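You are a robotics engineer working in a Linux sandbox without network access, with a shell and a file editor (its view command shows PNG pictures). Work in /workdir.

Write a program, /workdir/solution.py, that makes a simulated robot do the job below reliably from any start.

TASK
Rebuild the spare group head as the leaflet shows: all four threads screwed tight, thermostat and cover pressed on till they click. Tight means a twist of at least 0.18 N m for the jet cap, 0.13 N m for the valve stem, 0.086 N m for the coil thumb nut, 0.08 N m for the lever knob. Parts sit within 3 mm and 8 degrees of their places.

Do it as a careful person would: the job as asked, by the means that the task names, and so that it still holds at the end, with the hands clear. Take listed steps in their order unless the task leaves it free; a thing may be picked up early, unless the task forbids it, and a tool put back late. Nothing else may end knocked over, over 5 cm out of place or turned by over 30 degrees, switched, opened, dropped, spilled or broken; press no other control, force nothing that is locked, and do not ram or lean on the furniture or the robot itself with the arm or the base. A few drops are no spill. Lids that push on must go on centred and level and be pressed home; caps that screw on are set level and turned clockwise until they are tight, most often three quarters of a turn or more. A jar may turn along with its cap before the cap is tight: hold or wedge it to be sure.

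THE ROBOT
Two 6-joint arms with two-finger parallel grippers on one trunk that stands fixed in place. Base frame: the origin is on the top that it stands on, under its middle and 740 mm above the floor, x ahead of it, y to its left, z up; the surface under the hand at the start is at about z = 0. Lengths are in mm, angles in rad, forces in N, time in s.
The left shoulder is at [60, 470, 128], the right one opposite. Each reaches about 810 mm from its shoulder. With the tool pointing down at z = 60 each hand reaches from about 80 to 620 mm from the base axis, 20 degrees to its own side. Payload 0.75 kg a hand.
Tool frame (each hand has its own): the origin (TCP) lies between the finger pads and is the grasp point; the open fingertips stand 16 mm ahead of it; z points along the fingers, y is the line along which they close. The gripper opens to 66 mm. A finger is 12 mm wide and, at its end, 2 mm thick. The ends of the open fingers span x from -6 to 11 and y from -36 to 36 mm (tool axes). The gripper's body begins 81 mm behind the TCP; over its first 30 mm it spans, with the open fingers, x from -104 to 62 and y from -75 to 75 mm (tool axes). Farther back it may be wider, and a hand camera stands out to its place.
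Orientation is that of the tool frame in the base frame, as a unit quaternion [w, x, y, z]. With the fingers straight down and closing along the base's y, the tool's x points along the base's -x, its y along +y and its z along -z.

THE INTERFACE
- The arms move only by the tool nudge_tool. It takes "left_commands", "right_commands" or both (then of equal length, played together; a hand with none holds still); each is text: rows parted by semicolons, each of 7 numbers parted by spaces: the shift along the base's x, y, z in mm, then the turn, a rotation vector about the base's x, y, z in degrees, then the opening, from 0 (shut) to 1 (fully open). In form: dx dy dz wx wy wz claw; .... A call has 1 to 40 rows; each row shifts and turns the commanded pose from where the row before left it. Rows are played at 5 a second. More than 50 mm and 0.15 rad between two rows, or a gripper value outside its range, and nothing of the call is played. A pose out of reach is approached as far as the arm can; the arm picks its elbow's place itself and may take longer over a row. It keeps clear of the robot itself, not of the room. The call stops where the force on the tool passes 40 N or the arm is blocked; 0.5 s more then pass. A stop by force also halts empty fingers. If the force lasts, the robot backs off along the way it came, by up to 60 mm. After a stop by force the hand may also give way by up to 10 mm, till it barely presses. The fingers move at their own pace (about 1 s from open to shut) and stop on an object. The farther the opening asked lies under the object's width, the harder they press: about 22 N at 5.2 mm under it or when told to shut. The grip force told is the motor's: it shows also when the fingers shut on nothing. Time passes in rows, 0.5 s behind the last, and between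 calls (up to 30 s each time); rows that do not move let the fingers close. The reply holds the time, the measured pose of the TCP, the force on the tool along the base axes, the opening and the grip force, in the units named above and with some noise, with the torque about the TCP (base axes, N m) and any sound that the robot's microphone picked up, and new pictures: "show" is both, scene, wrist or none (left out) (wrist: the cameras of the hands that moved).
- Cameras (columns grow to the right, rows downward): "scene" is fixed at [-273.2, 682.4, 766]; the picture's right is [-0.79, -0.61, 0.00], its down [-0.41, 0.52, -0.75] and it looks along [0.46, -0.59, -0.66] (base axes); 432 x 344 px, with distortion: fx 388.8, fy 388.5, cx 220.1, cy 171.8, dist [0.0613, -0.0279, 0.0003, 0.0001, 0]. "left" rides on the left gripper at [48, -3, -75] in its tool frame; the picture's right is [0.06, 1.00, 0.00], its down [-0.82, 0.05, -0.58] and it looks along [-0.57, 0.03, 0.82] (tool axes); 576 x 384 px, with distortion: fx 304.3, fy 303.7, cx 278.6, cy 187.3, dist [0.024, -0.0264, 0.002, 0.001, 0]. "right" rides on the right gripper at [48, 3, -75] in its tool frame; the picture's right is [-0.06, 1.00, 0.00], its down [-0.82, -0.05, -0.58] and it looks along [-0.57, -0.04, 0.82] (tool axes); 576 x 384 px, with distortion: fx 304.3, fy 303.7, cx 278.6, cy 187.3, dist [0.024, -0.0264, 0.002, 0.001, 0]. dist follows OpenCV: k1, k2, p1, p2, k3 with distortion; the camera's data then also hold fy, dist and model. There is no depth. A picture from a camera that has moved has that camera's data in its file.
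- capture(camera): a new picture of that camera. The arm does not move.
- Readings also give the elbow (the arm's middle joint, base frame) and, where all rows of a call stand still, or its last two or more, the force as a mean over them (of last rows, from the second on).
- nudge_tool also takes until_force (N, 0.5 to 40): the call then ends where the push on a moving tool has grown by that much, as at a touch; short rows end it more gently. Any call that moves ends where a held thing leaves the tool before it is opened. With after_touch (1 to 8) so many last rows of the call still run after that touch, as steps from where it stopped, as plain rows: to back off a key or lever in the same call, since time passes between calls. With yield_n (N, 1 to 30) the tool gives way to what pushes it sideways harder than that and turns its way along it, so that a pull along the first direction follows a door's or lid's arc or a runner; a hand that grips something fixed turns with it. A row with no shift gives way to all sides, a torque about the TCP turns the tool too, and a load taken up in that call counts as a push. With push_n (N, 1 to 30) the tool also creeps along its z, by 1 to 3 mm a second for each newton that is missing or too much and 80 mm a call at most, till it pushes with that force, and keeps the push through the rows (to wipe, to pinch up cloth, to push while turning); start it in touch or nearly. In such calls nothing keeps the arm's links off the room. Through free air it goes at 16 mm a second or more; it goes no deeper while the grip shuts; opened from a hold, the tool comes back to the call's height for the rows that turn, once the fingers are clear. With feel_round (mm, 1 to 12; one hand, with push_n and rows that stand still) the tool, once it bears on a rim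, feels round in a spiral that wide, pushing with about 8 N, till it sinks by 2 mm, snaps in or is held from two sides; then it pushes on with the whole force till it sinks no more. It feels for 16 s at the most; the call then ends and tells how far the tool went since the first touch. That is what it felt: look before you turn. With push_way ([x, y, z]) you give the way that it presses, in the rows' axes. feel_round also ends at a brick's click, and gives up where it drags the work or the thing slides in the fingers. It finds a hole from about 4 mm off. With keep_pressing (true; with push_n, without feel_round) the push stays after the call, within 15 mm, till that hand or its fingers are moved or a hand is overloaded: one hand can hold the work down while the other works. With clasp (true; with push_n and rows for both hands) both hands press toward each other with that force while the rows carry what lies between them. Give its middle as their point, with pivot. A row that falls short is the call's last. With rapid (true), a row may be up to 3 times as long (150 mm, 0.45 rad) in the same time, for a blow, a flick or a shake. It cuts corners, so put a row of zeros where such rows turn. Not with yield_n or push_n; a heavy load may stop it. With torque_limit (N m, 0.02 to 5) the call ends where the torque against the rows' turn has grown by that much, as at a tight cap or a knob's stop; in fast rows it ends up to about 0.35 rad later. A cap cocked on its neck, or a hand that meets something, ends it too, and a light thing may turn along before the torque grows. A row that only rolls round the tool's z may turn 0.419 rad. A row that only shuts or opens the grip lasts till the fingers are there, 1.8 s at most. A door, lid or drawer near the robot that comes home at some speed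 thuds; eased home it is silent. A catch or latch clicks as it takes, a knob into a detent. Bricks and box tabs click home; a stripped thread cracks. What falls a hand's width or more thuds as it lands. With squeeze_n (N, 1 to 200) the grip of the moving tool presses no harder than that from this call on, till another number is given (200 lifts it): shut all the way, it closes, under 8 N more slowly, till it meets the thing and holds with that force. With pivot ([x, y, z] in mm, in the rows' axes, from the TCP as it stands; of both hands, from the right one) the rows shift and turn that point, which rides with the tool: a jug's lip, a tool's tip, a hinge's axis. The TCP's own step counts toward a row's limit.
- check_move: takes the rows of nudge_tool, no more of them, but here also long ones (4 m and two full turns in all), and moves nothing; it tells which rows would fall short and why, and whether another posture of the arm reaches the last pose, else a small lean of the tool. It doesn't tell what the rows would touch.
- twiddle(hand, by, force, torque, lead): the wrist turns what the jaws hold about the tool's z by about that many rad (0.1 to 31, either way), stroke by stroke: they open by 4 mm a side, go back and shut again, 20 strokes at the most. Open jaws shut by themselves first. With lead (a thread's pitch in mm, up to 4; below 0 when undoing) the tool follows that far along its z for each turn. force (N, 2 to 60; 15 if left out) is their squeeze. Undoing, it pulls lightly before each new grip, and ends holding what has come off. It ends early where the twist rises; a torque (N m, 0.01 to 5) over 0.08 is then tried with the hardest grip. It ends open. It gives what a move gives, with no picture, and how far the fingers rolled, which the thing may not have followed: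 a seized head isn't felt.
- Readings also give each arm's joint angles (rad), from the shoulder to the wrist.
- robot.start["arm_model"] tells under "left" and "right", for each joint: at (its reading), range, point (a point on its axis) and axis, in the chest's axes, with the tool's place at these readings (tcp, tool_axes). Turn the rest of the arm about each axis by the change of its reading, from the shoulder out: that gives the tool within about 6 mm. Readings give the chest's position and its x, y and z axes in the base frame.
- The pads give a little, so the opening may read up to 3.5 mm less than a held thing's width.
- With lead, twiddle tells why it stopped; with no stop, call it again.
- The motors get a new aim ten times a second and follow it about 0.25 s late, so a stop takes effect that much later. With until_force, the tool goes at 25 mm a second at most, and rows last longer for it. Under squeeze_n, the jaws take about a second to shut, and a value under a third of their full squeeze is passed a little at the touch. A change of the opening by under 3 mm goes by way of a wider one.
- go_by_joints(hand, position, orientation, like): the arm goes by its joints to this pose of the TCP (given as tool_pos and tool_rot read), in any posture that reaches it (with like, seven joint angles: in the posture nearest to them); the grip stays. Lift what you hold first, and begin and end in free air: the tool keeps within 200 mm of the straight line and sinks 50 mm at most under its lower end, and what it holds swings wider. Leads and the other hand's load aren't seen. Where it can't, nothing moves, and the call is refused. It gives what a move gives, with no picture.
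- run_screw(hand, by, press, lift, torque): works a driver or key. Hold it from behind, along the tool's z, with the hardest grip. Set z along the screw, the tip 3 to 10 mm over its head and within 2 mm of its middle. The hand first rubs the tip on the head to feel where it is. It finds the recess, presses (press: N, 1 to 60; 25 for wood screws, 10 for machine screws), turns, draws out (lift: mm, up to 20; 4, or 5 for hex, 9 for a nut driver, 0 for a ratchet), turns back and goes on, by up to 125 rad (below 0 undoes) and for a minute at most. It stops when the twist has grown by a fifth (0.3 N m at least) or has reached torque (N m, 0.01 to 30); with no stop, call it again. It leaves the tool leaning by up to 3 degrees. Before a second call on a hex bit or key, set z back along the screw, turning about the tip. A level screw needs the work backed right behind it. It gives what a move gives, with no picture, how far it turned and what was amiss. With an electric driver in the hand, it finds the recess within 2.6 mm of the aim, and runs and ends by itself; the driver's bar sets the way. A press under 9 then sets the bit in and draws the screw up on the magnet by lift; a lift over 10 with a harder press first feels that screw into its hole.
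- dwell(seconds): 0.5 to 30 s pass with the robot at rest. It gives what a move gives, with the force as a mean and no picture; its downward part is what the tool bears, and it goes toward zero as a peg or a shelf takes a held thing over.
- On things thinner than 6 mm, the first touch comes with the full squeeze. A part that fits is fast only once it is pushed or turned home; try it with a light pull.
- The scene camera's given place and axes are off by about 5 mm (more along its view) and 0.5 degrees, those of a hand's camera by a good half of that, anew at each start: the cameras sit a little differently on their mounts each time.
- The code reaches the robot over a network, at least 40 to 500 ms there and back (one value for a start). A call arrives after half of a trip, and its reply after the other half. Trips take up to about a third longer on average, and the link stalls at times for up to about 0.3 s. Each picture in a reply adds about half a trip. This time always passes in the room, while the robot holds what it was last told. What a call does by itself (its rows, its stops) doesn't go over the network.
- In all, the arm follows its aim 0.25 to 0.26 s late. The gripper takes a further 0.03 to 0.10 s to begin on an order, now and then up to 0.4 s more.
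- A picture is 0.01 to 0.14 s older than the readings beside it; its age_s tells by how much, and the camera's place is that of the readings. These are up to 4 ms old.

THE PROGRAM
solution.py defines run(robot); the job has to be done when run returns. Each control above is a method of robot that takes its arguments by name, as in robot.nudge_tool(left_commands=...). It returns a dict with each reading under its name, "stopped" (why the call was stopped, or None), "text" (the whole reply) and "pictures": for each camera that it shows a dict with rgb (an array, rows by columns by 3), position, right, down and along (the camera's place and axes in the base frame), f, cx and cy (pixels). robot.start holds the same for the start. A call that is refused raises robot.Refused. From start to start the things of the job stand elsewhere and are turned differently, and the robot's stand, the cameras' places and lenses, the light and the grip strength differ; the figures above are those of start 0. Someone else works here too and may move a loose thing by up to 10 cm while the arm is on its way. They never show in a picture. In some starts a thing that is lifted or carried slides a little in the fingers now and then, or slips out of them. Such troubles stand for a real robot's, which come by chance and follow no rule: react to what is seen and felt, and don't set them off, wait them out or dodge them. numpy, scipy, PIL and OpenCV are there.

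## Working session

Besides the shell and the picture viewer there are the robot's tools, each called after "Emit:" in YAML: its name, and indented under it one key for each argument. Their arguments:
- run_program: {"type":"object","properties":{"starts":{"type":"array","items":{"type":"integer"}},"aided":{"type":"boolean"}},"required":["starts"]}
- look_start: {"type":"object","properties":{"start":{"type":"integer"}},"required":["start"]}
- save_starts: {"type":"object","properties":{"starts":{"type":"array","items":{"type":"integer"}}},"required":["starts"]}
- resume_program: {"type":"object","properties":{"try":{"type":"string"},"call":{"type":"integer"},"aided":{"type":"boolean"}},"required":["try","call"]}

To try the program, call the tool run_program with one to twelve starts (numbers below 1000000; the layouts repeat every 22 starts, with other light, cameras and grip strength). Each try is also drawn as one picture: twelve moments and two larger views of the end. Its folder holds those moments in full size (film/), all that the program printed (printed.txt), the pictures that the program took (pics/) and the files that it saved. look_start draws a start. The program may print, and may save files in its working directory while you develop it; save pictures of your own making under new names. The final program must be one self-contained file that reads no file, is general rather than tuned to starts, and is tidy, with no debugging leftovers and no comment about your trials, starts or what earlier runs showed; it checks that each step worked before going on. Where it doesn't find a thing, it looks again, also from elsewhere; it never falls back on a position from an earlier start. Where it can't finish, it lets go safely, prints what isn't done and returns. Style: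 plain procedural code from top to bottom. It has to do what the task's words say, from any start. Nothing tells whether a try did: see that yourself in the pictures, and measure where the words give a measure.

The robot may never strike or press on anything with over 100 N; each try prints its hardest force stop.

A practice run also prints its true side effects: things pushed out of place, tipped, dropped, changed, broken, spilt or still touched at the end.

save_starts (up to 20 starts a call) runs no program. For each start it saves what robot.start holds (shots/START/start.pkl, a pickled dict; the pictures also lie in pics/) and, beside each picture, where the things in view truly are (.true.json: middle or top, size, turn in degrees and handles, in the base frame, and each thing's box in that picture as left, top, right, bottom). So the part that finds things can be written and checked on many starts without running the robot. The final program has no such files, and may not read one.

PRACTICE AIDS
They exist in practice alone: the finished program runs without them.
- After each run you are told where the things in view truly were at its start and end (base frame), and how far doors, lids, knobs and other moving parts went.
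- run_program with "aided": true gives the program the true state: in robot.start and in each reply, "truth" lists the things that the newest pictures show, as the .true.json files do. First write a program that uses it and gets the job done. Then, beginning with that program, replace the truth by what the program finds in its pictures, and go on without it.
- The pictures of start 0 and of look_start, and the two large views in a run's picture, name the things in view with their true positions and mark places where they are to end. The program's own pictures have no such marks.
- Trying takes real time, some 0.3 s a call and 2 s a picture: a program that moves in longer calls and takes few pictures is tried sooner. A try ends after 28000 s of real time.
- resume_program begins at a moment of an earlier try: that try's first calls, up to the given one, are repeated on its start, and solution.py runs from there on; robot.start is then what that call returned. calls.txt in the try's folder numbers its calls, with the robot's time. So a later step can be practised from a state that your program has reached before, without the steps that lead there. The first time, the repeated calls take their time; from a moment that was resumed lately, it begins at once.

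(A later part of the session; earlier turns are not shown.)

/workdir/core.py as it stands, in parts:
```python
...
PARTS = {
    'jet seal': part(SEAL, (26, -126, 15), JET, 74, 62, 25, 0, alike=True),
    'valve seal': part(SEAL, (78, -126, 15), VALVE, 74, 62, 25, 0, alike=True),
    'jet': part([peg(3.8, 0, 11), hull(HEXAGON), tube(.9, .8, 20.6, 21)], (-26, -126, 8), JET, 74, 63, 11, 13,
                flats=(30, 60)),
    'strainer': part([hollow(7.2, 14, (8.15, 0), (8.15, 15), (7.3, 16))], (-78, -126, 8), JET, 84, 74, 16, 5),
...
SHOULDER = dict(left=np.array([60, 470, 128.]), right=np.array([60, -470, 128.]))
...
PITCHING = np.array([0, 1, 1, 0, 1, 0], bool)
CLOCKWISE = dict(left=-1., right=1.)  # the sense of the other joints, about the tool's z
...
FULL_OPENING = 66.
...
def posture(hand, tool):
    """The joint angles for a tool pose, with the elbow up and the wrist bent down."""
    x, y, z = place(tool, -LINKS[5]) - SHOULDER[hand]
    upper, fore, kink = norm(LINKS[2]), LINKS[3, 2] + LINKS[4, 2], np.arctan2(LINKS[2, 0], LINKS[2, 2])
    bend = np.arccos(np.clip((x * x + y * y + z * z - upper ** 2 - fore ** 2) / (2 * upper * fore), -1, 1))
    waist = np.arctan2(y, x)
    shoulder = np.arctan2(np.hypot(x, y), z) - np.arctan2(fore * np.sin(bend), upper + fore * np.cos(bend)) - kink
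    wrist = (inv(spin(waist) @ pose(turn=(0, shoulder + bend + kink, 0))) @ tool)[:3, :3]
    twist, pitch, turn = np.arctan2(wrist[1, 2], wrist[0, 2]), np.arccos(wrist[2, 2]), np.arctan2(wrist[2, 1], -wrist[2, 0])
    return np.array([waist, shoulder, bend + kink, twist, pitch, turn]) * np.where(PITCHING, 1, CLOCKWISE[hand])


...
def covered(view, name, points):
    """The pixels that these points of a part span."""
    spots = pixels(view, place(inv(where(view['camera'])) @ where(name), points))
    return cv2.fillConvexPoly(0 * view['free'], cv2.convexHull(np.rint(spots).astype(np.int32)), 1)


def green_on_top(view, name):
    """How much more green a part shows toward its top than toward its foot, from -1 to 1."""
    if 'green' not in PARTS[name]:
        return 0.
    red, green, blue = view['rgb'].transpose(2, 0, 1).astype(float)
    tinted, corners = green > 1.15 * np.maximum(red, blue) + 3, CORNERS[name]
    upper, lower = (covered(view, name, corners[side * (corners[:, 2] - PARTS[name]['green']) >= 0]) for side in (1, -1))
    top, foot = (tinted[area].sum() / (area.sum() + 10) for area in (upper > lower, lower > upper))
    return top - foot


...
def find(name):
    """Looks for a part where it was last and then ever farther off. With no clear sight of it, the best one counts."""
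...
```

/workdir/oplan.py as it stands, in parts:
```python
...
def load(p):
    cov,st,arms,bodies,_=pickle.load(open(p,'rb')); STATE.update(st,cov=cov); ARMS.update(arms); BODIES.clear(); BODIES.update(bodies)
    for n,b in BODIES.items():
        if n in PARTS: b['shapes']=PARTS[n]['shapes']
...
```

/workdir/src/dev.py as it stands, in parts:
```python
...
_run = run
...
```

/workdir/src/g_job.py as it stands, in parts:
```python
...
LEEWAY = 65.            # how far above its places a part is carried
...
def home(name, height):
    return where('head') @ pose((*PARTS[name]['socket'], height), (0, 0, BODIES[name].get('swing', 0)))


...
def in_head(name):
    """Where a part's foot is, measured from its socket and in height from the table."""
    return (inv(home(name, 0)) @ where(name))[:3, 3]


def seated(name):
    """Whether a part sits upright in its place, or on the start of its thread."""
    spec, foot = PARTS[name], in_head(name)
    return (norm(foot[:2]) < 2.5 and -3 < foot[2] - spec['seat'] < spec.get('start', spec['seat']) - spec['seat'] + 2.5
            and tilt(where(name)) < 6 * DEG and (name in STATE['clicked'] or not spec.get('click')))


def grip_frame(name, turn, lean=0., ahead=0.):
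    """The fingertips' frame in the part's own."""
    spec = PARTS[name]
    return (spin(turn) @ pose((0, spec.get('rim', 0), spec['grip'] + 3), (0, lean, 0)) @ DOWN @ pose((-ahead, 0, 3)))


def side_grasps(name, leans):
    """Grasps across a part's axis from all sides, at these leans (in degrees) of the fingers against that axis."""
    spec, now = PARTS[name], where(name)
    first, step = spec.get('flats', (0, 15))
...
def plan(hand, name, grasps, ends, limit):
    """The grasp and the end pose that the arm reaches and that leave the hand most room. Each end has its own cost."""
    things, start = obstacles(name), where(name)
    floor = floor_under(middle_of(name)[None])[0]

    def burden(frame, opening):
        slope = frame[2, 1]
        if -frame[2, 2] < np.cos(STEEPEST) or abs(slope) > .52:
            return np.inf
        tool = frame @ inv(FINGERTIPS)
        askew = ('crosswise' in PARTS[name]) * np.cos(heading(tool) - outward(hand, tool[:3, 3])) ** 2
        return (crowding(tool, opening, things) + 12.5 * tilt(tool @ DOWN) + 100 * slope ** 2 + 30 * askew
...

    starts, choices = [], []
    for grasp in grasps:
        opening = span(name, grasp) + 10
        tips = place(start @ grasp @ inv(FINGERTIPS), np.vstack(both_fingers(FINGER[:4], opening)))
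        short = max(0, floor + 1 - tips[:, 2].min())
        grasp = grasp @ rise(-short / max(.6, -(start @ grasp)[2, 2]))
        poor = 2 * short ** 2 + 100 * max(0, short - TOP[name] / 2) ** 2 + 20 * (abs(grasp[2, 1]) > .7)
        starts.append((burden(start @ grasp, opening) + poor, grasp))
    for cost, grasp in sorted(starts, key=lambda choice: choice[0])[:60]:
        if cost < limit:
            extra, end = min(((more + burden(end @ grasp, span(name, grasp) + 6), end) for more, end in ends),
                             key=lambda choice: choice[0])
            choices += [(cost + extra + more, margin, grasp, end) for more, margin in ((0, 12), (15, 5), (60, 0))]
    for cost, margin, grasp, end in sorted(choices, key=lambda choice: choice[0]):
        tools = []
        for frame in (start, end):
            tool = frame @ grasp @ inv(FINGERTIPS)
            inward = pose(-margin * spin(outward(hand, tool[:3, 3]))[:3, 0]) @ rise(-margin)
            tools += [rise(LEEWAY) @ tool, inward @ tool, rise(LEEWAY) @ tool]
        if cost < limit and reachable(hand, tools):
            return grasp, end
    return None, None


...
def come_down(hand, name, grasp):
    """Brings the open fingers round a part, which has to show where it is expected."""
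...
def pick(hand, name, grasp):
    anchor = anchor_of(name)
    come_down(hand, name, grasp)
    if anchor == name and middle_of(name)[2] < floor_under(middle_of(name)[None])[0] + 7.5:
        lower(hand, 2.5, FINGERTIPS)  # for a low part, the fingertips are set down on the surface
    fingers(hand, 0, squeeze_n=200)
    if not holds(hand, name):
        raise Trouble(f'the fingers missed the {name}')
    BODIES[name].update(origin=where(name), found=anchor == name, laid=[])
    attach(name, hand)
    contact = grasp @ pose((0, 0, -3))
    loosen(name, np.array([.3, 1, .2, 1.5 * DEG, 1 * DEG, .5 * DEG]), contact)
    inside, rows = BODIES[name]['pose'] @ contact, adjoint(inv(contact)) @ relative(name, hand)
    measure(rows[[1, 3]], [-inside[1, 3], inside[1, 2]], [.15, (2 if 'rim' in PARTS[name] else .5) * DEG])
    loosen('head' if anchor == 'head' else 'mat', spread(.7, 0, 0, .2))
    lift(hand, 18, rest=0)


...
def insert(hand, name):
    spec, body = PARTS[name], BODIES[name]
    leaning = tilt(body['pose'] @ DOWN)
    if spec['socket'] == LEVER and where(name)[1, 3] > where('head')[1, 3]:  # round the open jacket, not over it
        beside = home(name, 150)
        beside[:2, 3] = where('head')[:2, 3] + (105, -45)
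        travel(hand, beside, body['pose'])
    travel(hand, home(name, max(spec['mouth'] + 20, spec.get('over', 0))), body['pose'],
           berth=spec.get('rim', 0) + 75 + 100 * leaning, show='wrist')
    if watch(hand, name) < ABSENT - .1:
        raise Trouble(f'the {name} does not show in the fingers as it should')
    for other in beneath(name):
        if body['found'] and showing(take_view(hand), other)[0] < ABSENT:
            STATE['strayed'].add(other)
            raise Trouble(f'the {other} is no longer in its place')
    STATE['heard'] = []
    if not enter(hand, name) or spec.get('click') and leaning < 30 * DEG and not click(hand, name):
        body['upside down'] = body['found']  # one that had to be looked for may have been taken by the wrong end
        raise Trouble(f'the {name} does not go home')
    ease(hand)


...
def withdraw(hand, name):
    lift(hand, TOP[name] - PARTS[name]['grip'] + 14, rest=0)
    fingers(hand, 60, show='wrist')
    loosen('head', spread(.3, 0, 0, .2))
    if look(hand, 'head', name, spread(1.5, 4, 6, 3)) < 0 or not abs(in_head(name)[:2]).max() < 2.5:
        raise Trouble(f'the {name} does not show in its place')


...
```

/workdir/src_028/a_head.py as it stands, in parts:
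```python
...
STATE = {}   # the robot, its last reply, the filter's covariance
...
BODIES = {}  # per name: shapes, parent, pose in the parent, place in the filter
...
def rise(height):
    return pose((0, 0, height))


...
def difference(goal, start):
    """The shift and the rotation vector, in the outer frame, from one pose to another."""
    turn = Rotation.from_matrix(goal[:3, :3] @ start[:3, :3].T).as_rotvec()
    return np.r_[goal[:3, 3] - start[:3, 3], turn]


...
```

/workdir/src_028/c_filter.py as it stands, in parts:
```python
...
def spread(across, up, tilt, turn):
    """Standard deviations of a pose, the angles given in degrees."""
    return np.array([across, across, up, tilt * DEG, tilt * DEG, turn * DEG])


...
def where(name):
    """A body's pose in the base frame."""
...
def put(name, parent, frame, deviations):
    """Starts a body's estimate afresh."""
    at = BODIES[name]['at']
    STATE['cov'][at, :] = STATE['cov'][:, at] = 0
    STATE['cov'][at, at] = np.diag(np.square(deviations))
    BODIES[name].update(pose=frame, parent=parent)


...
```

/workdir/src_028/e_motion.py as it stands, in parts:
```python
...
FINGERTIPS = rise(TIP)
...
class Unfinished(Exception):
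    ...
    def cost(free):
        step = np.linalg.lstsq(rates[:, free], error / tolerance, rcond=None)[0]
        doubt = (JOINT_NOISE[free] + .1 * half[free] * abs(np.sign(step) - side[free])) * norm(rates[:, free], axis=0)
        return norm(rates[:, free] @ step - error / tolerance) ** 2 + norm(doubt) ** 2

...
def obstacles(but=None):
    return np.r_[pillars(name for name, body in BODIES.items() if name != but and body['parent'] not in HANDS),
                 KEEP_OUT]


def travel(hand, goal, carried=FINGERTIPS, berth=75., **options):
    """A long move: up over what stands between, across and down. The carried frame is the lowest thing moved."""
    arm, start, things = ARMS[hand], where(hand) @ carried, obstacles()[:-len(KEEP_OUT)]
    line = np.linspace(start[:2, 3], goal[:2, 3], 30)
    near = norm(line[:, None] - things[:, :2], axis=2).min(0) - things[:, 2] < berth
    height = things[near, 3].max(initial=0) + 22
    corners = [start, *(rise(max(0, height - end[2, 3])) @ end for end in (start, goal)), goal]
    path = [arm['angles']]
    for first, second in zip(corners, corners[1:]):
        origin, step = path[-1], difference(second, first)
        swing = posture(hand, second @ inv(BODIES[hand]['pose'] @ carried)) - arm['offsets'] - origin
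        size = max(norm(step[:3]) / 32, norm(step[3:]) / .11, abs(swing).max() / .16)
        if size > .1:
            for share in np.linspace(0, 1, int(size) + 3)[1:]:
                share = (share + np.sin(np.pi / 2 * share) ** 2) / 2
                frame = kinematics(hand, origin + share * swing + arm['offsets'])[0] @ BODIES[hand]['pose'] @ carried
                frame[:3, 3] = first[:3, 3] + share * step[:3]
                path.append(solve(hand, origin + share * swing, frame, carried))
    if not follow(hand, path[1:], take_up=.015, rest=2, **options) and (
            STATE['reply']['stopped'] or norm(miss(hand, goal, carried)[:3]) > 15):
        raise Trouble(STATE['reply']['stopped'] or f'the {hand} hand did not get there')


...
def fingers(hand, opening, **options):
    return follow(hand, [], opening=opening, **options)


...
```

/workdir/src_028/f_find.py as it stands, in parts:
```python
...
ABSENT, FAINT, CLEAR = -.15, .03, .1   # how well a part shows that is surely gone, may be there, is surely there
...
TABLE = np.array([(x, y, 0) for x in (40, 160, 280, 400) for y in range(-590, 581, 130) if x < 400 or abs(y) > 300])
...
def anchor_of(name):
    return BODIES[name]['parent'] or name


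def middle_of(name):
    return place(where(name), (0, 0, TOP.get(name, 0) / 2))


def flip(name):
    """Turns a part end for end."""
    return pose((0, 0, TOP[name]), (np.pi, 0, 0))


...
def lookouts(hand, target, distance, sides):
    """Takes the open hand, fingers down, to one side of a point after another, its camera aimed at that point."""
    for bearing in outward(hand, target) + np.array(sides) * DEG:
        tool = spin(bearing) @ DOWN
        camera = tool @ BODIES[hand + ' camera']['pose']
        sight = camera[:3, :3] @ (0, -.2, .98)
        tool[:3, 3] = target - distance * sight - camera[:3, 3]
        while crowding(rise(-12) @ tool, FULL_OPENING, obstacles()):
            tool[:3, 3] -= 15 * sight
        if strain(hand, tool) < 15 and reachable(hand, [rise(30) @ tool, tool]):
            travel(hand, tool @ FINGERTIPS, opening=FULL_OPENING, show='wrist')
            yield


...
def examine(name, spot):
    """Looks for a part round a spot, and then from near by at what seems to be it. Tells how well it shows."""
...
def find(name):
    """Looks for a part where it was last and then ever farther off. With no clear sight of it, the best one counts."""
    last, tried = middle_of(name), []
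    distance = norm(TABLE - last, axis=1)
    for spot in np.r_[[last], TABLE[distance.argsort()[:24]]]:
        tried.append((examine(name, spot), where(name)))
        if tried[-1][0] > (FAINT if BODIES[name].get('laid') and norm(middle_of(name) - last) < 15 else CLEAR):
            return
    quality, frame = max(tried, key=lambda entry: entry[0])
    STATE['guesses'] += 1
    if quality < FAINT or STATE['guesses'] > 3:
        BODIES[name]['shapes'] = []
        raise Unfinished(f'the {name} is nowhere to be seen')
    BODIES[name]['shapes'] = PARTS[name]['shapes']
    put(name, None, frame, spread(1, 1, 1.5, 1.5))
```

```bash
cd /workdir; grep -n -B7 "fingers missed the jacket" runs/028_start100/log.txt | grep -v -e LOOK -e shows -e truth | cut -c1-170 | head -40; grep -n -A12 "^DROP jacket" runs/028_start106/log.txt | cut -c1-200 | head -20;  grep "SR right jacket\|SR left jacket" runs/028_start106/log.txt | head -4 | cut -c1-260
```

```text
233-  119 r st t397 z130.7 err  1.09  1.91 -2.66 rot  0.8 -0.5 -1.1 lead -+0++- w11.6 F[-1.0, 1.4, -0.4]
234-  120 r st t398 z130.7 err -0.13  1.75 -2.97 rot  0.6 -0.5 -0.9 lead ++0++- w11.6 F[-0.3, 0.9, -0.6]
235-  121 r st t400 z73.2 err  1.82 -1.36  0.15 rot -0.1 -0.5 -0.3 lead 0++00- w11.6 F[-0.4, 0.5, 0.2]
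236-  122 r st t402 z81.9 err -0.32 -1.65 -3.24 rot -0.4 -0.1  1.1 lead ++-++- w11.6 F[-1.5, -4.9, 0.1]
237-  123 r st t403 z73.2 err  0.59  1.28  1.25 rot  0.5 -0.5  0.5 lead -+++0- w11.6 F[0.9, 0.5, 1.4]
238-  124 r st t404 z72.9 err  0.12  0.32 -1.30 rot  0.1 -0.3  0.5 lead -0++0- w11.6 F[1.1, -0.5, 0.2]
239-  125 fingers 0.0 -> 0.0 F26.3
240:## Trouble: the fingers missed the jacket  call 125 t405
--
288-  138 r TR t515 z147.5 err -1.19  1.01  2.87 rot  0.1  0.4 -0.0 lead +-+--+ w31.6 F[-0.9, 2.5, 0.2]
291-  139 r st t518 z132.2 err -0.10 -0.71 -1.25 rot -0.4  0.0 -0.3 lead +++--+ w11.4 F[0.2, -0.4, 2.1]
292-  140 r st t521 z64.2 err  1.07 -0.05  1.02 rot  0.1 -0.4 -0.4 lead 0++0-0 w11.4 F[0.3, -0.8, 3.6]
293-  141 r st t522 z63.9 err  0.52 -0.38  0.20 rot  0.0 -0.2 -0.6 lead +++--+ w11.4 F[2.0, -0.7, 3.2]
294-  142 fingers 0.0 -> 0.1 F23.2
295:## Trouble: the fingers missed the jacket  call 142 t523
--
415-  181 r st t768 z88.4 err -6.03  0.59  4.59 rot  0.7  0.3  1.7 lead 0++00+ w10.9 F[-4.7, -1.5, 6.9]
416-  182 r st t769 z88.1 err -6.12  0.18  4.27 rot  0.3  0.1  2.1 lead -+++0+ w10.0 F[-8.0, -4.3, 14.7]
417-  183 r st t770 z97.1 err  4.69  1.51 -1.45 rot -0.2  0.5  0.3 lead +-+-+0 w11.2 F[-2.9, 2.4, 1.5]
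418-  184 r st t771 z88.4 err  2.03 -0.40 -1.12 rot -0.1 -0.6  1.4 lead ++++00 w10.4 F[-0.9, 1.1, 8.2]
419-  185 r st t773 z97.1 err  2.14 -0.73 -3.68 rot -0.6  0.5  0.5 lead 0-+-0- w11.6 F[-0.4, 1.3, -1.6]
420-  186 r st t774 z88.4 err  1.09 -1.01 -2.05 rot -0.1 -0.3  1.1 lead ++0-0+ w11.2 F[0.4, 0.7, 3.7]
421-  187 fingers 0.0 -> 0.0 F24.2
422:## Trouble: the fingers missed the jacket  call 187 t775
--
476-  203 r TR t885 z138.8 err -1.96  0.86  3.75 rot  0.5  0.1  0.1 lead 0-+--0 w31.7 F[-2.2, 3.2, 0.3]
479-  204 r st t888 z123.9 err -0.47  0.44  0.00 rot  0.2 -0.1 -0.2 lead -++0-- w11.9 F[-0.3, -0.1, 1.8]
480-  205 r st t891 z57.1 err -0.02  0.27  1.07 rot  0.1 -0.0 -0.2 lead -++--0 w11.8 F[-1.8, 0.2, 1.9]
481-  206 r st t892 z56.8 err  0.30  0.03 -0.03 rot  0.1 -0.0 -0.1 lead -+0+0- w11.8 F[-2.7, 0.6, 2.4]
482-  207 fingers 0.0 -> 0.0 F25.6
483:## Trouble: the fingers missed the jacket  call 207 t893
--
530-== pick right jacket  call 217  t 956
531-  218 r TR t992 z139.6 err -1.65  0.45  3.43 rot  0.3  0.4  0.0 lead 0-+--+ w32.3 F[-2.1, 3.7, 0.2]
534-  219 r st t994 z124.5 err -0.36 -0.96 -0.69 rot -0.3  0.0 -0.0 lead -++--+ w11.9 F[0.0, -0.3, 1.4]
535-  220 r st t998 z42.9 err -0.92 -0.02  0.51 rot -0.2 -0.2 -0.2 lead -++--+ w11.8 F[-1.6, -1.2, 2.2]
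536-  221 fingers 0.0 -> 0.0 F25.7
537:## Trouble: the fingers missed the jacket  call 221 t999
--
917-== pick right jacket  call 393  t 1755
173:DROP jacket row 14 of 18 from [165.49  33.57 154.02]
174-## Trouble: dropped on purpose  call 102 t281
175-== let_go jacket  call 102  t 281
176-  104 fingers 9.0 -> 7.7 F0.1
177-  105 r st t285 z255.1 err  0.44  0.56  1.35 rot  0.1 -0.0 -0.3 lead 0+0+0+ w7.7 F[-1.4, -6.0, -3.6]
178-== find jacket  call 106  t 286
179-  107 r TR t289 z211.2 err  0.64  0.67  0.34 rot  0.2 -0.1 -0.1 lead --+000 w65.9 F[0.5, 3.7, 1.1]
180- LOOK 31 call 107 mat 0.66/220 washer 0.28/23
181- LOOK 32 call 107 head 0.47/601 valve_stem 0.44/86
182-    truth chrome jacket [71.92 36.72 89.  ] tilt 31 yaw -89.0 [13.0, 164.0] est [ 61.42  15.5  162.52] {}
183-  108 r TR t295 z211.2 err  0.46  0.68  0.94 rot  0.3  0.2 -0.5 lead -+-0+- w65.9 F[-2.3, -4.6, -3.2]
184- LOOK 33 call 108 mat 0.68/57 probe 0.18/5 thumb_nut 0.36/30
185- LOOK 34 call 108 head 0.45/587
  SR right jacket [176.5  -28.47   8.  ] far -> -0.06 at [154.85 -62.03  72.59] tilt 84 axis [0.84 0.53 0.11] t299 cpu 112 [('chrome jacket', [196.0, -41.0, 89.0], 31)]
  SR right jacket [160. -70.   8.] far -> -0.09 at [201.82 -49.23  16.99] tilt 2 axis [0.02 0.03 1.  ] t343 cpu 138 [('chrome jacket', [196.0, -41.0, 89.0], 31)]
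  SR left jacket [160.  60.  62.] far -> -0.01 at [173.14 -69.9   80.48] tilt 103 axis [ 0.8   0.55 -0.23] t384 cpu 163 [('chrome jacket', [196.0, -41.0, 89.0], 31)]
  SR right jacket [280. -70.   0.] far -> -0.07 at [345.37 -86.9   61.69] tilt 88 axis [0.98 0.18 0.04] t423 cpu 187 [('chrome jacket', [196.0, -41.0, 89.0], 31)]
```

```bash
cd /workdir; grep -n -B12 "did not get there" runs/028_start114/log.txt | grep -v -e LOOK -e shows -e truth -e refine | cut -c1-200 | sed -n 1,14p; echo ....; grep -n -B6 "did not get there" runs/028_start102/log.txt | grep -v -e LOOK -e shows -e truth -e refine | cut -c1-260 | head; echo; grep -n "^== \|^## " runs/028_start114/log.txt | cut -c1-90 | sed -n 20,75p | tr '\n' ';' | sed 's/== //g; s/  call//g'
```

```text
720-  SR left jet [160. 450.   0.] far -> -0.07 at [147.49 375.05   6.77] tilt 91 axis [-0.82  0.58 -0.02] t1613 cpu 908 [('brass jet', [160.0, -26.0, 74.0], 0), ('jet cap', [69.0, 346.0, 23.0], 0)]
721-## DONE jet t1613
722-== bring strainer  call 209  t 1613
723-  grasp turn -15 lean 12 checks 76 swing -90
724-== pick left strainer  call 209  t 1613
725-   ! 210 nudge_tool {'show': 'wrist'} None | left hand out of reach, approached as far as the arm can: row 33 (row 33: the arm would meet the robot's body; short by 6.0 mm and 0.105 rad)
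726:## Trouble: the left hand did not get there  call 210 t1642
--
769-  SR left strainer [ 14.85 344.44  15.54] near -> 0.46 at [ 14.92 344.32   7.25] tilt 1 axis [0.   0.01 1.  ] t1709 cpu 955 [('mesh strainer', [13.0, 346.0, 16.0], 0)]
770-== bring strainer  call 222  t 1709
771-  grasp turn 0 lean 18 checks 8 swing -120
772-== pick left strainer  call 222  t 1709
773-   ! 223 nudge_tool {'show': 'wrist'} None | left hand out of reach, approached as far as the arm can: row 7 (row 7: the arm would meet the robot's body; short by 3.0 mm and 0.017 rad)
774:## Trouble: the left hand did not get there  call 223 t1738
....
117-  SR left jet seal [ 75.   126.21   0.  ] far -> 0.45 at [ -6.13 133.92   0.11] tilt 0 axis [0.01 0.   1.  ] t189 cpu 78 [('red seal', [-3.0, 135.0, 2.0], 0), ('red seal', [12.0, 188.0, 17.0], 0)]
118-   ! 40 nudge_tool {'show': 'wrist'} None | left hand out of reach, approached as far as the arm can: row 26 (row 26: the arm would meet the robot's body; short by 1.0 mm and 0.087 rad)
119:## Trouble: the left hand did not get there  call 40 t213

163:let_go jet 69  t 234;166:find jet 73  t 240;208:bring jet 80  t 310;210:pick left jet 80  t 310;218:insert left jet 85  t 352;243:release left jet 108  t 386;250:## Trouble: the jet does not show in its place 111 t390;251:let_go jet 111  t 390;254:find jet 115  t 397;721:## DONE jet t1613;722:bring strainer 209  t 1613;724:pick left strainer 209  t 1613;726:## Trouble: the left hand did not get there 210 t1642;727:let_go strainer 210  t 1642;730:find strainer 214  t 1648;770:bring strainer 222  t 1709;772:pick left strainer 222  t 1709;774:## Trouble: the left hand did not get there 223 t1738;775:let_go strainer 223  t 1738;778:find strainer 227  t 1743;821:bring strainer 235  t 1804;823:pick left strainer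 235  t 1804;825:## Trouble: the left hand did not get there 236 t1832;826:let_go strainer 236  t 1832;829:find strainer 240  t 1837;872:bring strainer 248  t 1897;874:pick left strainer 248  t 1897;876:## Trouble: the left hand did not get there 249 t1924;877:let_go strainer 249  t 1924;880:find strainer 253  t 1929;923:bring strainer 261  t 1990;925:pick left strainer 261  t 1990;936:insert left strainer 269  t 2030;938:## Trouble: dropped on purpose 272 t2038;939:let_go strainer 272  t 2038;942:find strainer 276  t 2044;984:bring strainer 283  t 2100;986:pick left strainer 283  t 2100;994:insert left strainer 288  t 2136;1064:release left strainer 341  t 2217;1071:bring strainer 344  t 2221;1073:pick left strainer 344  t 2221;1084:insert left strainer 351  t 2235;1109:release left strainer 372  t 2266;1116:bring strainer 375  t 2270;1118:pick left strainer 375  t 2270;1131:insert left strainer 384  t 2286;1202:release left strainer 443  t 2374;1209:## Unfinished: the strainer does not go into its place 446 t2378;1210:let_go strainer 446  t 2378;1213:bring jet cap 450  t 2384;1215:pick left jet cap 450  t 2384;1223:insert left jet cap 455  t 2397;1226:## Trouble: dropped on purpose 458 t2404;1227:let_go jet cap 458  t 2404;1230:find jet cap 462  t 2410;
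```

```bash
cd /workdir; cat > /tmp/q.py <<'E'
import pickle,glob,numpy as np
def calls(d):
    with open(d+'/calls.pkl','rb') as f:
        while 1:
            try: yield pickle.load(f)
            except EOFError: return
for d in sorted(glob.glob('runs/02[2-8]*')):
    try: C=list(calls(d))
    except Exception: continue
    for i,(n,c,k,r,a) in enumerate(C):
        if 'out of reach' in r['text']:
            h='left' if 'left_commands' in k else 'right'
            rows=np.array([x.split() for x in k[h+'_commands'].split(';')],float)
            p0=np.array(C[i-1][3][h+'_tool_pos'])
            t=[l for l in r['text'].split('\n') if 'out of reach' in l][0].split('can:')[-1]
            print(d[5:],n,h[0],len(rows),'from',p0.round().astype(int),'stop',np.round(r[h+'_tool_pos']).astype(int),'goal',(p0+rows[:,:3].sum(0)).round().astype(int),np.round(np.delete(r[h+'_joint angles'],2),2),t[t.find('('):][:75])
E
python3 /tmp/q.py | cut -c1-230 | tail -40
```

```text
022_start18 81 l 4 from [  9 350  47] stop [  9 350  36] goal [ 10 350  29] [ 1.96 -0.36  2.66  0.    1.07 -0.07] (row 3: the arm would meet the robot's body; short by 5.0 mm and 0.0 rad)
023_start49 125 l 12 from [ 40  92 128] stop [  2  84 140] goal [ -4  80 133] [1.7  0.11 1.73 0.04 1.26 1.  ] (row 10: the arm would meet the robot's body; short by 3.0 mm and 0.052 rad
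024_start56 80 l 12 from [ 35  98 129] stop [ -7  89 152] goal [-11  85 148] [1.72 0.11 1.69 0.05 1.34 1.05] (row 10: the arm would meet the robot's body; short by 3.0 mm and 0.052 rad
028_start100 192 r 14 from [ -3 -79 134] stop [-18 -66 176] goal [-24 -54 220] [ 1.99  0.05  1.78 -0.54  1.16  2.26] (row 7: the arm would meet the robot's body; short by 8.0 mm and 0.105 rad)
028_start100 402 r 21 from [  13 -115   93] stop [  1 -77 172] goal [  0 -54 225] [ 1.92  0.08  1.72 -0.43  1.29  1.87] (row 12: the arm would meet the robot's body; short by 7.0 mm and 0.087 rad
028_start102 40 l 40 from [ 36 106 138] stop [ 23 114 112] goal [ 18 122  95] [ 1.67  0.06  1.89  0.    1.18 -0.25] (row 26: the arm would meet the robot's body; short by 1.0 mm and 0.087 rad
028_start114 210 l 40 from [170 401 170] stop [ 54 352 103] goal [ 17 340  69] [ 1.65 -0.63  2.56 -0.02  1.38  0.54] (row 33: the arm would meet the robot's body; short by 6.0 mm and 0.105 rad
028_start114 223 l 13 from [-13 392 201] stop [ 16 349 103] goal [ 23 338  56] [ 1.9  -0.52  2.5   0.01  1.4   0.41] (row 7: the arm would meet the robot's body; short by 3.0 mm and 0.017 rad)
028_start114 236 l 13 from [-15 393 201] stop [ 15 350 103] goal [ 23 339  57] [ 1.92 -0.52  2.5   0.01  1.4   0.43] (row 7: the arm would meet the robot's body; short by 3.0 mm and 0.017 rad)
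028_start114 249 l 13 from [-14 392 201] stop [ 14 349 104] goal [ 23 339  57] [ 1.92 -0.51  2.5   0.01  1.41  0.43] (row 7: the arm would meet the robot's body; short by 3.0 mm and 0.017 rad)
```

```bash
cd /workdir; sed -n 942,1072p runs/028_start114/log.txt | grep -e SR -e shows -e " LO " -e " PR " -e "truth" -e "st t.* z7[0-9]" -e fingers | cut -c1-175 | head -60
```

```text
    truth mesh strainer [-133.63  -72.72    8.  ] tilt 180 yaw 114.0 [0.0, 16.0] est [-148.04  -61.11  101.98] {}
    truth mesh strainer [-133.63  -72.72    8.  ] tilt 180 yaw 114.0 [0.0, 16.0] est [-148.05  -61.12  101.98] {}
    truth mesh strainer [-133.63  -72.72    8.  ] tilt 180 yaw 114.0 [0.0, 16.0] est [-148.06  -61.13  101.98] {}
  SR left strainer [ 93.5  147.47   0.  ] far -> 0.36 at [ 82.34 133.43  -0.01] tilt 1 axis [-0.01  0.01  1.  ] t2059 cpu 1113 [('mesh strainer', [82.0, 135.0, 8.0], 180)]
    truth mesh strainer [-133.63  -72.72    8.  ] tilt 180 yaw 114.0 [0.0, 16.0] est [-134.25  -72.61    7.45] {}
    truth mesh strainer [-133.63  -72.72    8.  ] tilt 180 yaw 114.0 [0.0, 16.0] est [-134.27  -72.6     7.53] {}
    truth mesh strainer [-133.63  -72.72    8.  ] tilt 180 yaw 114.0 [0.0, 16.0] est [-134.24  -72.63    7.41] {}
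  SR left strainer [ 82.24 133.51   7.99] near -> 0.32 at [ 82.43 133.4   -0.44] tilt 2 axis [-0.03  0.01  1.  ] t2100 cpu 1138 [('mesh strainer', [82.0, 135.0, 8.0], 180)]
    shows 0.21 (0.24)
  287 fingers 0.0 -> 15.5 F24.7
    truth mesh strainer [ 30.06   1.61 114.  ] tilt 178 yaw 116.0 [106.0, 123.0] est [ 29.97   1.72 113.64] {}
    shows 0.14 (0.15)
    truth mesh strainer [ 29.96  -1.38 100.  ] tilt 178 yaw 115.0 [92.0, 109.0] est [29.77 -0.78 99.4 ] {}
    shows 0.17 (0.24)
  295 l LO 10.013860051933364 t2150 -> True at [ 1.51  1.2  83.43] tilt [0.25 0.15] 0+-0++ w15.5 F[-0.4, 2.8, 2.2]
  296 l PR 4 t2151 -> True at [ 1.63  1.42 83.01] tilt [ 0.13 -0.01] 0++00+ w15.5 F[-1.2, 0.0, 10.2]
    truth mesh strainer [31.03  0.58 92.  ] tilt 178 yaw 115.0 [84.0, 100.0] est [30.68  1.63 91.04] {}
    shows 0.16 (0.18)
    truth mesh strainer [ 32.99  -0.49 100.  ] tilt 178 yaw 116.0 [91.0, 108.0] est [32.51  0.27 98.82] {}
    shows 0.12 (0.15)
  303 l LO 5.465366904940197 t2162 -> True at [ 0.22  0.05 83.09] tilt [ 1.1  -0.11] ++00++ w15.5 F[-0.1, 4.9, 4.4]
  304 l PR 4 t2163 -> True at [ 0.71  0.31 82.94] tilt [ 1.   -0.23] 0++-00 w15.5 F[-0.8, -1.3, 10.1]
    truth mesh strainer [30.99 -0.42 92.  ] tilt 177 yaw 117.0 [84.0, 100.0] est [30.12  0.36 90.98] {}
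    shows 0.10 (0.18)
    truth mesh strainer [ 32.03   0.55 102.  ] tilt 178 yaw 117.0 [93.0, 110.0] est [ 31.27   0.63 100.81] {}
    shows 0.15 (0.20)
  311 l LO 13.027628032026698 t2174 -> True at [-0.21 -1.28 83.1 ] tilt [0.55 0.24] 0+00+- w15.5 F[0.2, 2.8, 2.2]
  312 l PR 4 t2175 -> True at [ 0.08 -1.33 82.3 ] tilt [0.34 0.14] 0++-+0 w15.5 F[-0.6, -2.3, 13.2]
    truth mesh strainer [29.96 -1.38 92.  ] tilt 179 yaw 118.0 [84.0, 100.0] est [29.24 -1.07 90.27] {}
    shows 0.18 (0.17)
    truth mesh strainer [ 33.03   0.51 101.  ] tilt 180 yaw 118.0 [93.0, 109.0] est [32.82  0.67 99.73] {}
    shows 0.17 (0.17)
  318 l LO 4.984590205031552 t2184 -> True at [-1.   -0.64 82.53] tilt [ 1.29 -0.2 ] 0+0+0- w15.5 F[-0.8, 3.6, 1.1]
  319 l PR 4 t2186 -> True at [-0.77 -0.53 82.34] tilt [ 1.25 -0.2 ] 0++--- w15.5 F[-0.6, -1.7, 13.2]
    truth mesh strainer [28.96 -1.35 92.  ] tilt 179 yaw 118.0 [84.0, 100.0] est [28.75 -0.4  90.15] {}
    shows 0.19 (0.23)
    truth mesh strainer [ 31.99  -0.45 106.  ] tilt 179 yaw 119.0 [98.0, 114.0] est [ 31.41   0.11 104.13] {}
    shows 0.19 (0.19)
  326 l LO 13.286515020037427 t2197 -> True at [ 1.95 -0.85 82.15] tilt [0.1  0.03] 0+0000 w15.5 F[-0.3, 4.7, 1.9]
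  327 l PR 4 t2198 -> True at [ 2.08 -0.73 81.83] tilt [ 0.03 -0.18] -++000 w15.5 F[-1.5, 1.0, 6.6]
  328 l st t2199 z72.5 err  0.03 -2.92  7.19 rot -0.7 -0.4 -0.1 lead -++0-- w15.3 F[0.0, -2.5, 14.1]
    truth mesh strainer [31.96 -1.45 92.  ] tilt 179 yaw 121.0 [84.0, 100.0] est [31.89 -0.03 87.26] {}
    shows -0.02 LOOSE 0.26 [ 0.87 -0.87 -0.5  -0.43 -0.28  0.18]
    truth mesh strainer [ 29.96  -1.38 107.  ] tilt 178 yaw 122.0 [99.0, 116.0] est [ 30.65   0.51 101.61] {}
    shows 0.22 (0.20)
  339 l LO 14.152601214808328 t2215 -> True at [ 0.73  1.54 80.03] tilt [ 0.92 -0.23] 0+-+00 w15.3 F[-1.3, 5.8, -1.8]
  340 l st t2216 z72.5 err  1.76 -1.77  4.52 rot  0.2  0.0  0.2 lead 0+++-- w15.3 F[0.8, -1.1, 13.3]
  342 fingers 23.0 -> 23.5 F0.0
  344 fingers 60.0 -> 60.4 F0.0
    truth mesh strainer [29.99 -0.38 92.  ] tilt 180 yaw 123.0 [84.0, 100.0] est [29.18 -0.11 82.41] {}
    shows 0.02 LOOSE 0.40 [ 0.02 -0.4   9.44 -1.7  -0.78  0.04]
```

```bash
cd /workdir; python3 - <<'E'
import re
def sub(f,a,b):
    s=open(f).read(); assert s.count(a)==1,(f,a,s.count(a)); open(f,'w').write(s.replace(a,b))
g='src/g_job.py'
sub(g,'''    """The grasp and the end pose that the arm reaches and that leave the hand most room. Each end has its own cost."""
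    things, start = obstacles(name), where(name)
''','''    """The grasp and the end pose that the arm reaches and that leave the hand most room. Each end has its own cost,
    and so has a grasp like one that was tried before."""
    things, start, tried = obstacles(name), where(name), BODIES[name].setdefault('tried', [])
''')
sub(g,'''        starts.append((burden(start @ grasp, opening) + poor, grasp))
''','''        poor += 40 * sum(norm(difference(start @ grasp, other) / spread(10, 10, 20, 20)) < 1 for other in tried)
        starts.append((burden(start @ grasp, opening) + poor, grasp))
''')
sub(g,'''            tools += [rise(LEEWAY) @ tool, inward @ tool, rise(LEEWAY) @ tool]
''','''            cramped = margin and norm((tool[:3, 3] - SHOULDER[hand])[:2]) < 200
            tools += [rise(LEEWAY) @ tool, *(rise(height) @ inward @ tool for height in range(100 * cramped, -1, -25)),
                      rise(LEEWAY) @ tool]
''')
sub(g,'''    anchor = anchor_of(name)
    come_down(hand, name, grasp)
''','''    anchor = anchor_of(name)
    BODIES[name]['tried'].append(where(name) @ grasp)
    come_down(hand, name, grasp)
''')
sub(g,'''    spec = PARTS[name]
    fingers(hand, BODIES[name]['span'] + 7)
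    put(name, 'head', inv(where('head')) @ home(name, spec.get('start', spec['seat'])), spread(.4, 1, .7, 3))
    withdraw(hand, name)
    if STATE['heard'][-1:] == ['snap']:
        STATE['clicked'].add(name)
''','''    body, bottom = BODIES[name], PARTS[name].get('start', PARTS[name]['seat'])
    fingers(hand, body['span'] + 7)
    put(name, 'head', inv(where('head')) @ home(name, bottom), spread(.4, 1, .7, 3))
    body['laid'] = [where(name)]
    withdraw(hand, name)
    if STATE['heard'][-1:] == ['snap']:
        STATE['clicked'].add(name)
    elif body['found'] and in_head(name)[2] > bottom + 7:  # it was taken by the wrong end
        put(name, 'head', body['pose'] @ flip(name), spread(.4, 1, .7, 3))
''')
e='src/e_motion.py'
sub(e,'''def travel(hand, goal, carried=FINGERTIPS, berth=75., **options):''','''def travel(hand, goal, carried=FINGERTIPS, berth=75., within=15., **options):''')
sub(e,'''[:3]) > 15):''','''[:3]) > within):''')
sub('src/f_find.py','''travel(hand, tool @ FINGERTIPS, opening=FULL_OPENING, show='wrist')''','''travel(hand, tool @ FINGERTIPS, within=np.inf, opening=FULL_OPENING, show='wrist')''')
E
cat src/c_filter.py | sed -n 1,123p | grep -n "def \|^[A-Z]" ; grep -n "def spread" -A4 src/a_head.py; grep -n "def difference" -A5 src/a_head.py; grep -n "def put" -A10 src/c_filter.py
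```

```text
3:WOBBLE = np.array([.3, .3, .3, .12 * DEG, .12 * DEG, .12 * DEG])  # what fixed joint offsets leave unexplained
6:def spread(across, up, tilt, turn):
11:def add_unknowns(deviations):
18:def add_body(name, shapes, parent, frame, deviations):
22:def where(name):
31:def dependence(name):
42:def relative(name, other):
47:def correct(change):
54:def attach(name, parent):
62:def put(name, parent, frame, deviations):
70:def loosen(name, deviations, about=np.eye(4)):
76:def measure(rows, errors, deviations):
83:def snapshot():
88:def restore(saved):
96:def take_readings(reply):
109:def begin(robot):
46:def difference(goal, start):
47-    """The shift and the rotation vector, in the outer frame, from one pose to another."""
48-    turn = Rotation.from_matrix(goal[:3, :3] @ start[:3, :3].T).as_rotvec()
49-    return np.r_[goal[:3, 3] - start[:3, 3], turn]
50-
51-
62:def put(name, parent, frame, deviations):
63-    """Starts a body's estimate afresh."""
64-    at = BODIES[name]['at']
65-    STATE['cov'][at, :] = STATE['cov'][:, at] = 0
66-    STATE['cov'][at, at] = np.diag(np.square(deviations))
67-    BODIES[name].update(pose=frame, parent=parent)
68-
69-
70-def loosen(name, deviations, about=np.eye(4)):
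71-    """Admits that a body may have moved; the deviations hold in a frame given in the body's own."""
72-    at, root = BODIES[name]['at'], adjoint(about) * deviations
```

```bash
cd /workdir; python3 - <<'E'
def sub(f,a,b):
    s=open(f).read(); assert s.count(a)==1,(f,a,s.count(a)); open(f,'w').write(s.replace(a,b))
g='src/g_job.py'
sub(g,'''    body['laid'] = [where(name)]
    withdraw''','''    withdraw''')
sub(g,'''    elif body['found'] and in_head(name)[2] > bottom + 7:  # it was taken by the wrong end
''','''    elif mistakable(name) and in_head(name)[2] > bottom + 7:
''')
sub(g,'''        body['upside down'] = body['found']  # one that had to be looked for may have been taken by the wrong end
''','''        body['upside down'] = mistakable(name)
''')
sub(g,'''def grip_frame(''','''def mistakable(name):
    """A part that had to be looked for may have been taken by the wrong end."""
    return BODIES[name]['found'] and 'alike' not in PARTS[name]


def grip_frame(''')
f='src/f_find.py'
sub(f,'''    last, tried = middle_of(name), []
    distance = norm(TABLE - last, axis=1)
    for spot in np.r_[[last], TABLE[distance.argsort()[:24]]]:
        tried.append((examine(name, spot), where(name)))
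        if tried[-1][0] > (FAINT if BODIES[name].get('laid') and norm(middle_of(name) - last) < 15 else CLEAR):
            return
''','''    last, tried = middle_of(name), []
    expected = FAINT if BODIES[name].get('laid') else 2 * FAINT if seated(name) else CLEAR
    for spot in np.r_[[last], TABLE[norm(TABLE - last, axis=1).argsort()[:24]]]:
        tried.append((examine(name, spot), where(name)))
        if tried[-1][0] > (expected if norm(middle_of(name) - last) < 15 else CLEAR):
            return
''')
E
cat src/a_head.py | sed -n 1,60p; sed -n 92,123p src/c_filter.py; awk 'length>120{print FILENAME": "FNR": "length}' src/[a-g]_*.py
```

```text
"""Rebuilds the spare group head with two arms and their hand cameras.

Every thing is known by its shape. The outlines are fitted to the pictures, and one Kalman filter
keeps the poses of the things together with the errors of the arms' joints and camera mounts.
Lengths are in mm and angles in rad; a pose is a 4 x 4 matrix.
"""
import copy
import itertools

import cv2
import numpy as np
from numpy.linalg import inv, norm
from scipy.spatial import ConvexHull
from scipy.spatial.distance import cdist
from scipy.spatial.transform import Rotation

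HANDS = ('left', 'right')
DEG = np.pi / 180
STATE = {}   # the robot, its last reply, the filter's covariance
ARMS = {}    # per hand: joint readings, offsets and commands, the opening, what it holds
BODIES = {}  # per name: shapes, parent, pose in the parent, place in the filter


# ---------------------------------------------------------------- poses

def skew(v):
    return np.array([[0, -v[2], v[1]], [v[2], 0, -v[0]], [-v[1], v[0], 0.]])


def pose(position=(0, 0, 0), turn=(0, 0, 0)):
    """The pose at a position, turned by a rotation vector."""
    result = np.eye(4)
    result[:3, :3] = cv2.Rodrigues(np.array(turn, float))[0]
    result[:3, 3] = position
    return result


def rise(height):
    return pose((0, 0, height))


def spin(angle):
    return pose(turn=(0, 0, angle))


def difference(goal, start):
    """The shift and the rotation vector, in the outer frame, from one pose to another."""
    turn = Rotation.from_matrix(goal[:3, :3] @ start[:3, :3].T).as_rotvec()
    return np.r_[goal[:3, 3] - start[:3, 3], turn]


def between(start, goal, share):
    step = share * difference(goal, start)
    result = pose(turn=step[3:]) @ start
    result[:3, 3] = start[:3, 3] + step[:3]
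    return result


def place(frame, points):
    return np.asarray(points, float) @ frame[:3, :3].T + frame[:3, 3]
    for hand, offsets in saved[2].items():
        ARMS[hand]['offsets'] = offsets


def take_readings(reply):
    STATE['reply'] = reply
    for hand, arm in ARMS.items():
        angles = joint_angles(reply, hand)
        kept = np.exp(-abs(angles - arm['angles']).sum() / .6)
        at = BODIES[hand]['at']
        STATE['cov'][at, :] *= kept
        STATE['cov'][:, at] *= kept
        loosen(hand, WOBBLE * np.sqrt(1 - kept ** 2))
        BODIES[hand]['pose'] = between(np.eye(4), BODIES[hand]['pose'], kept)
        arm.update(angles=angles, opening=reply[hand + '_grip_width'])


def begin(robot):
    STATE.update(robot=robot, reply=robot.start, heard=[], clicked=set(), strayed=set(), guesses=0,
                 cov=np.zeros((0, 0)), random=np.random.default_rng(0))
    BODIES.clear()
    for hand, side in zip(HANDS, (1, -1)):
        angles = joint_angles(robot.start, hand)
        ARMS[hand] = dict(angles=angles, command=angles, adrift=False, sag=np.zeros(6), offsets=np.zeros(6), claw=1.,
                          at=add_unknowns(np.full(6, 2 * DEG)), opening=robot.start[hand + '_grip_width'])
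        add_body(hand, [], None, np.eye(4), WOBBLE)
        right, along = np.array([.0598 * side, .99821, 0]), np.array([-.5736, .03436 * side, .81841])
        mount = pose((47.6, -2.8 * side, -75.6))
        mount[:3, :3] = np.c_[right, np.cross(along, right), along]
        add_body(hand + ' camera', [], hand, mount, spread(2, 3.5, .25, .25))


src/b_things.py: 140: 124
src/f_find.py: 140: 121
```

```bash
cd /workdir; python3 - <<'E'
def sub(f,a,b):
    s=open(f).read(); assert s.count(a)==1,(f,a,s.count(a)); open(f,'w').write(s.replace(a,b))
sub('src/b_things.py','''    twist, pitch, turn = np.arctan2(wrist[1, 2], wrist[0, 2]), np.arccos(wrist[2, 2]), np.arctan2(wrist[2, 1], -wrist[2, 0])
    return np.array([waist, shoulder, bend + kink, twist, pitch, turn]) * np.where(PITCHING, 1, CLOCKWISE[hand])
''','''    bent = np.arctan2(wrist[1, 2], wrist[0, 2]), np.arccos(wrist[2, 2]), np.arctan2(wrist[2, 1], -wrist[2, 0])
    return np.array([waist, shoulder, bend + kink, *bent]) * np.where(PITCHING, 1, CLOCKWISE[hand])
''')
sub('src/f_find.py','''    upper, lower = (covered(view, name, corners[side * (corners[:, 2] - PARTS[name]['green']) >= 0]) for side in (1, -1))
    top, foot = (tinted[area].sum() / (area.sum() + 10) for area in (upper > lower, lower > upper))
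''','''    over, under = (covered(view, name, corners[side * (corners[:, 2] - PARTS[name]['green']) >= 0]) for side in (1, -1))
    top, foot = (tinted[area].sum() / (area.sum() + 10) for area in (over > under, under > over))
''')
E
./mk.sh <<'E'
def script(robot): _run(robot)
E
export OPENBLAS_NUM_THREADS=1; timeout 250 python3 fake.py 2>&1 | tail -5; grep -e "^##" -e grasp /tmp/fk_start2/log.txt | head; python3 -m pyflakes core.py 2>&1 | head -3
```

```text
1768 core.py
Stopped: the jet cap binds on its thread. Not done: jet cap, plunger, spring, valve stem, first heater, second heater, thermostat, probe, coil, washer, thumb nut, jacket, lever knob, cover.
  grasp turn 15 lean 0 checks 1 swing 0
  grasp turn 60 lean 0 checks 1 swing 0
  grasp turn -30 lean 0 checks 1 swing 0
  grasp turn -15 lean 12 checks 1 swing 0
  grasp turn 0 lean 18 checks 1 swing -60
## Unfinished: the jet cap binds on its thread  call 103 t92
python3.13: No module named pyflakes
```

```bash
cd /workdir; rm -rf src_029; cp -r src src_029; df -h /workdir | tail -1
```

```text
/dev/vda        252G   14G   68G  17% /
```

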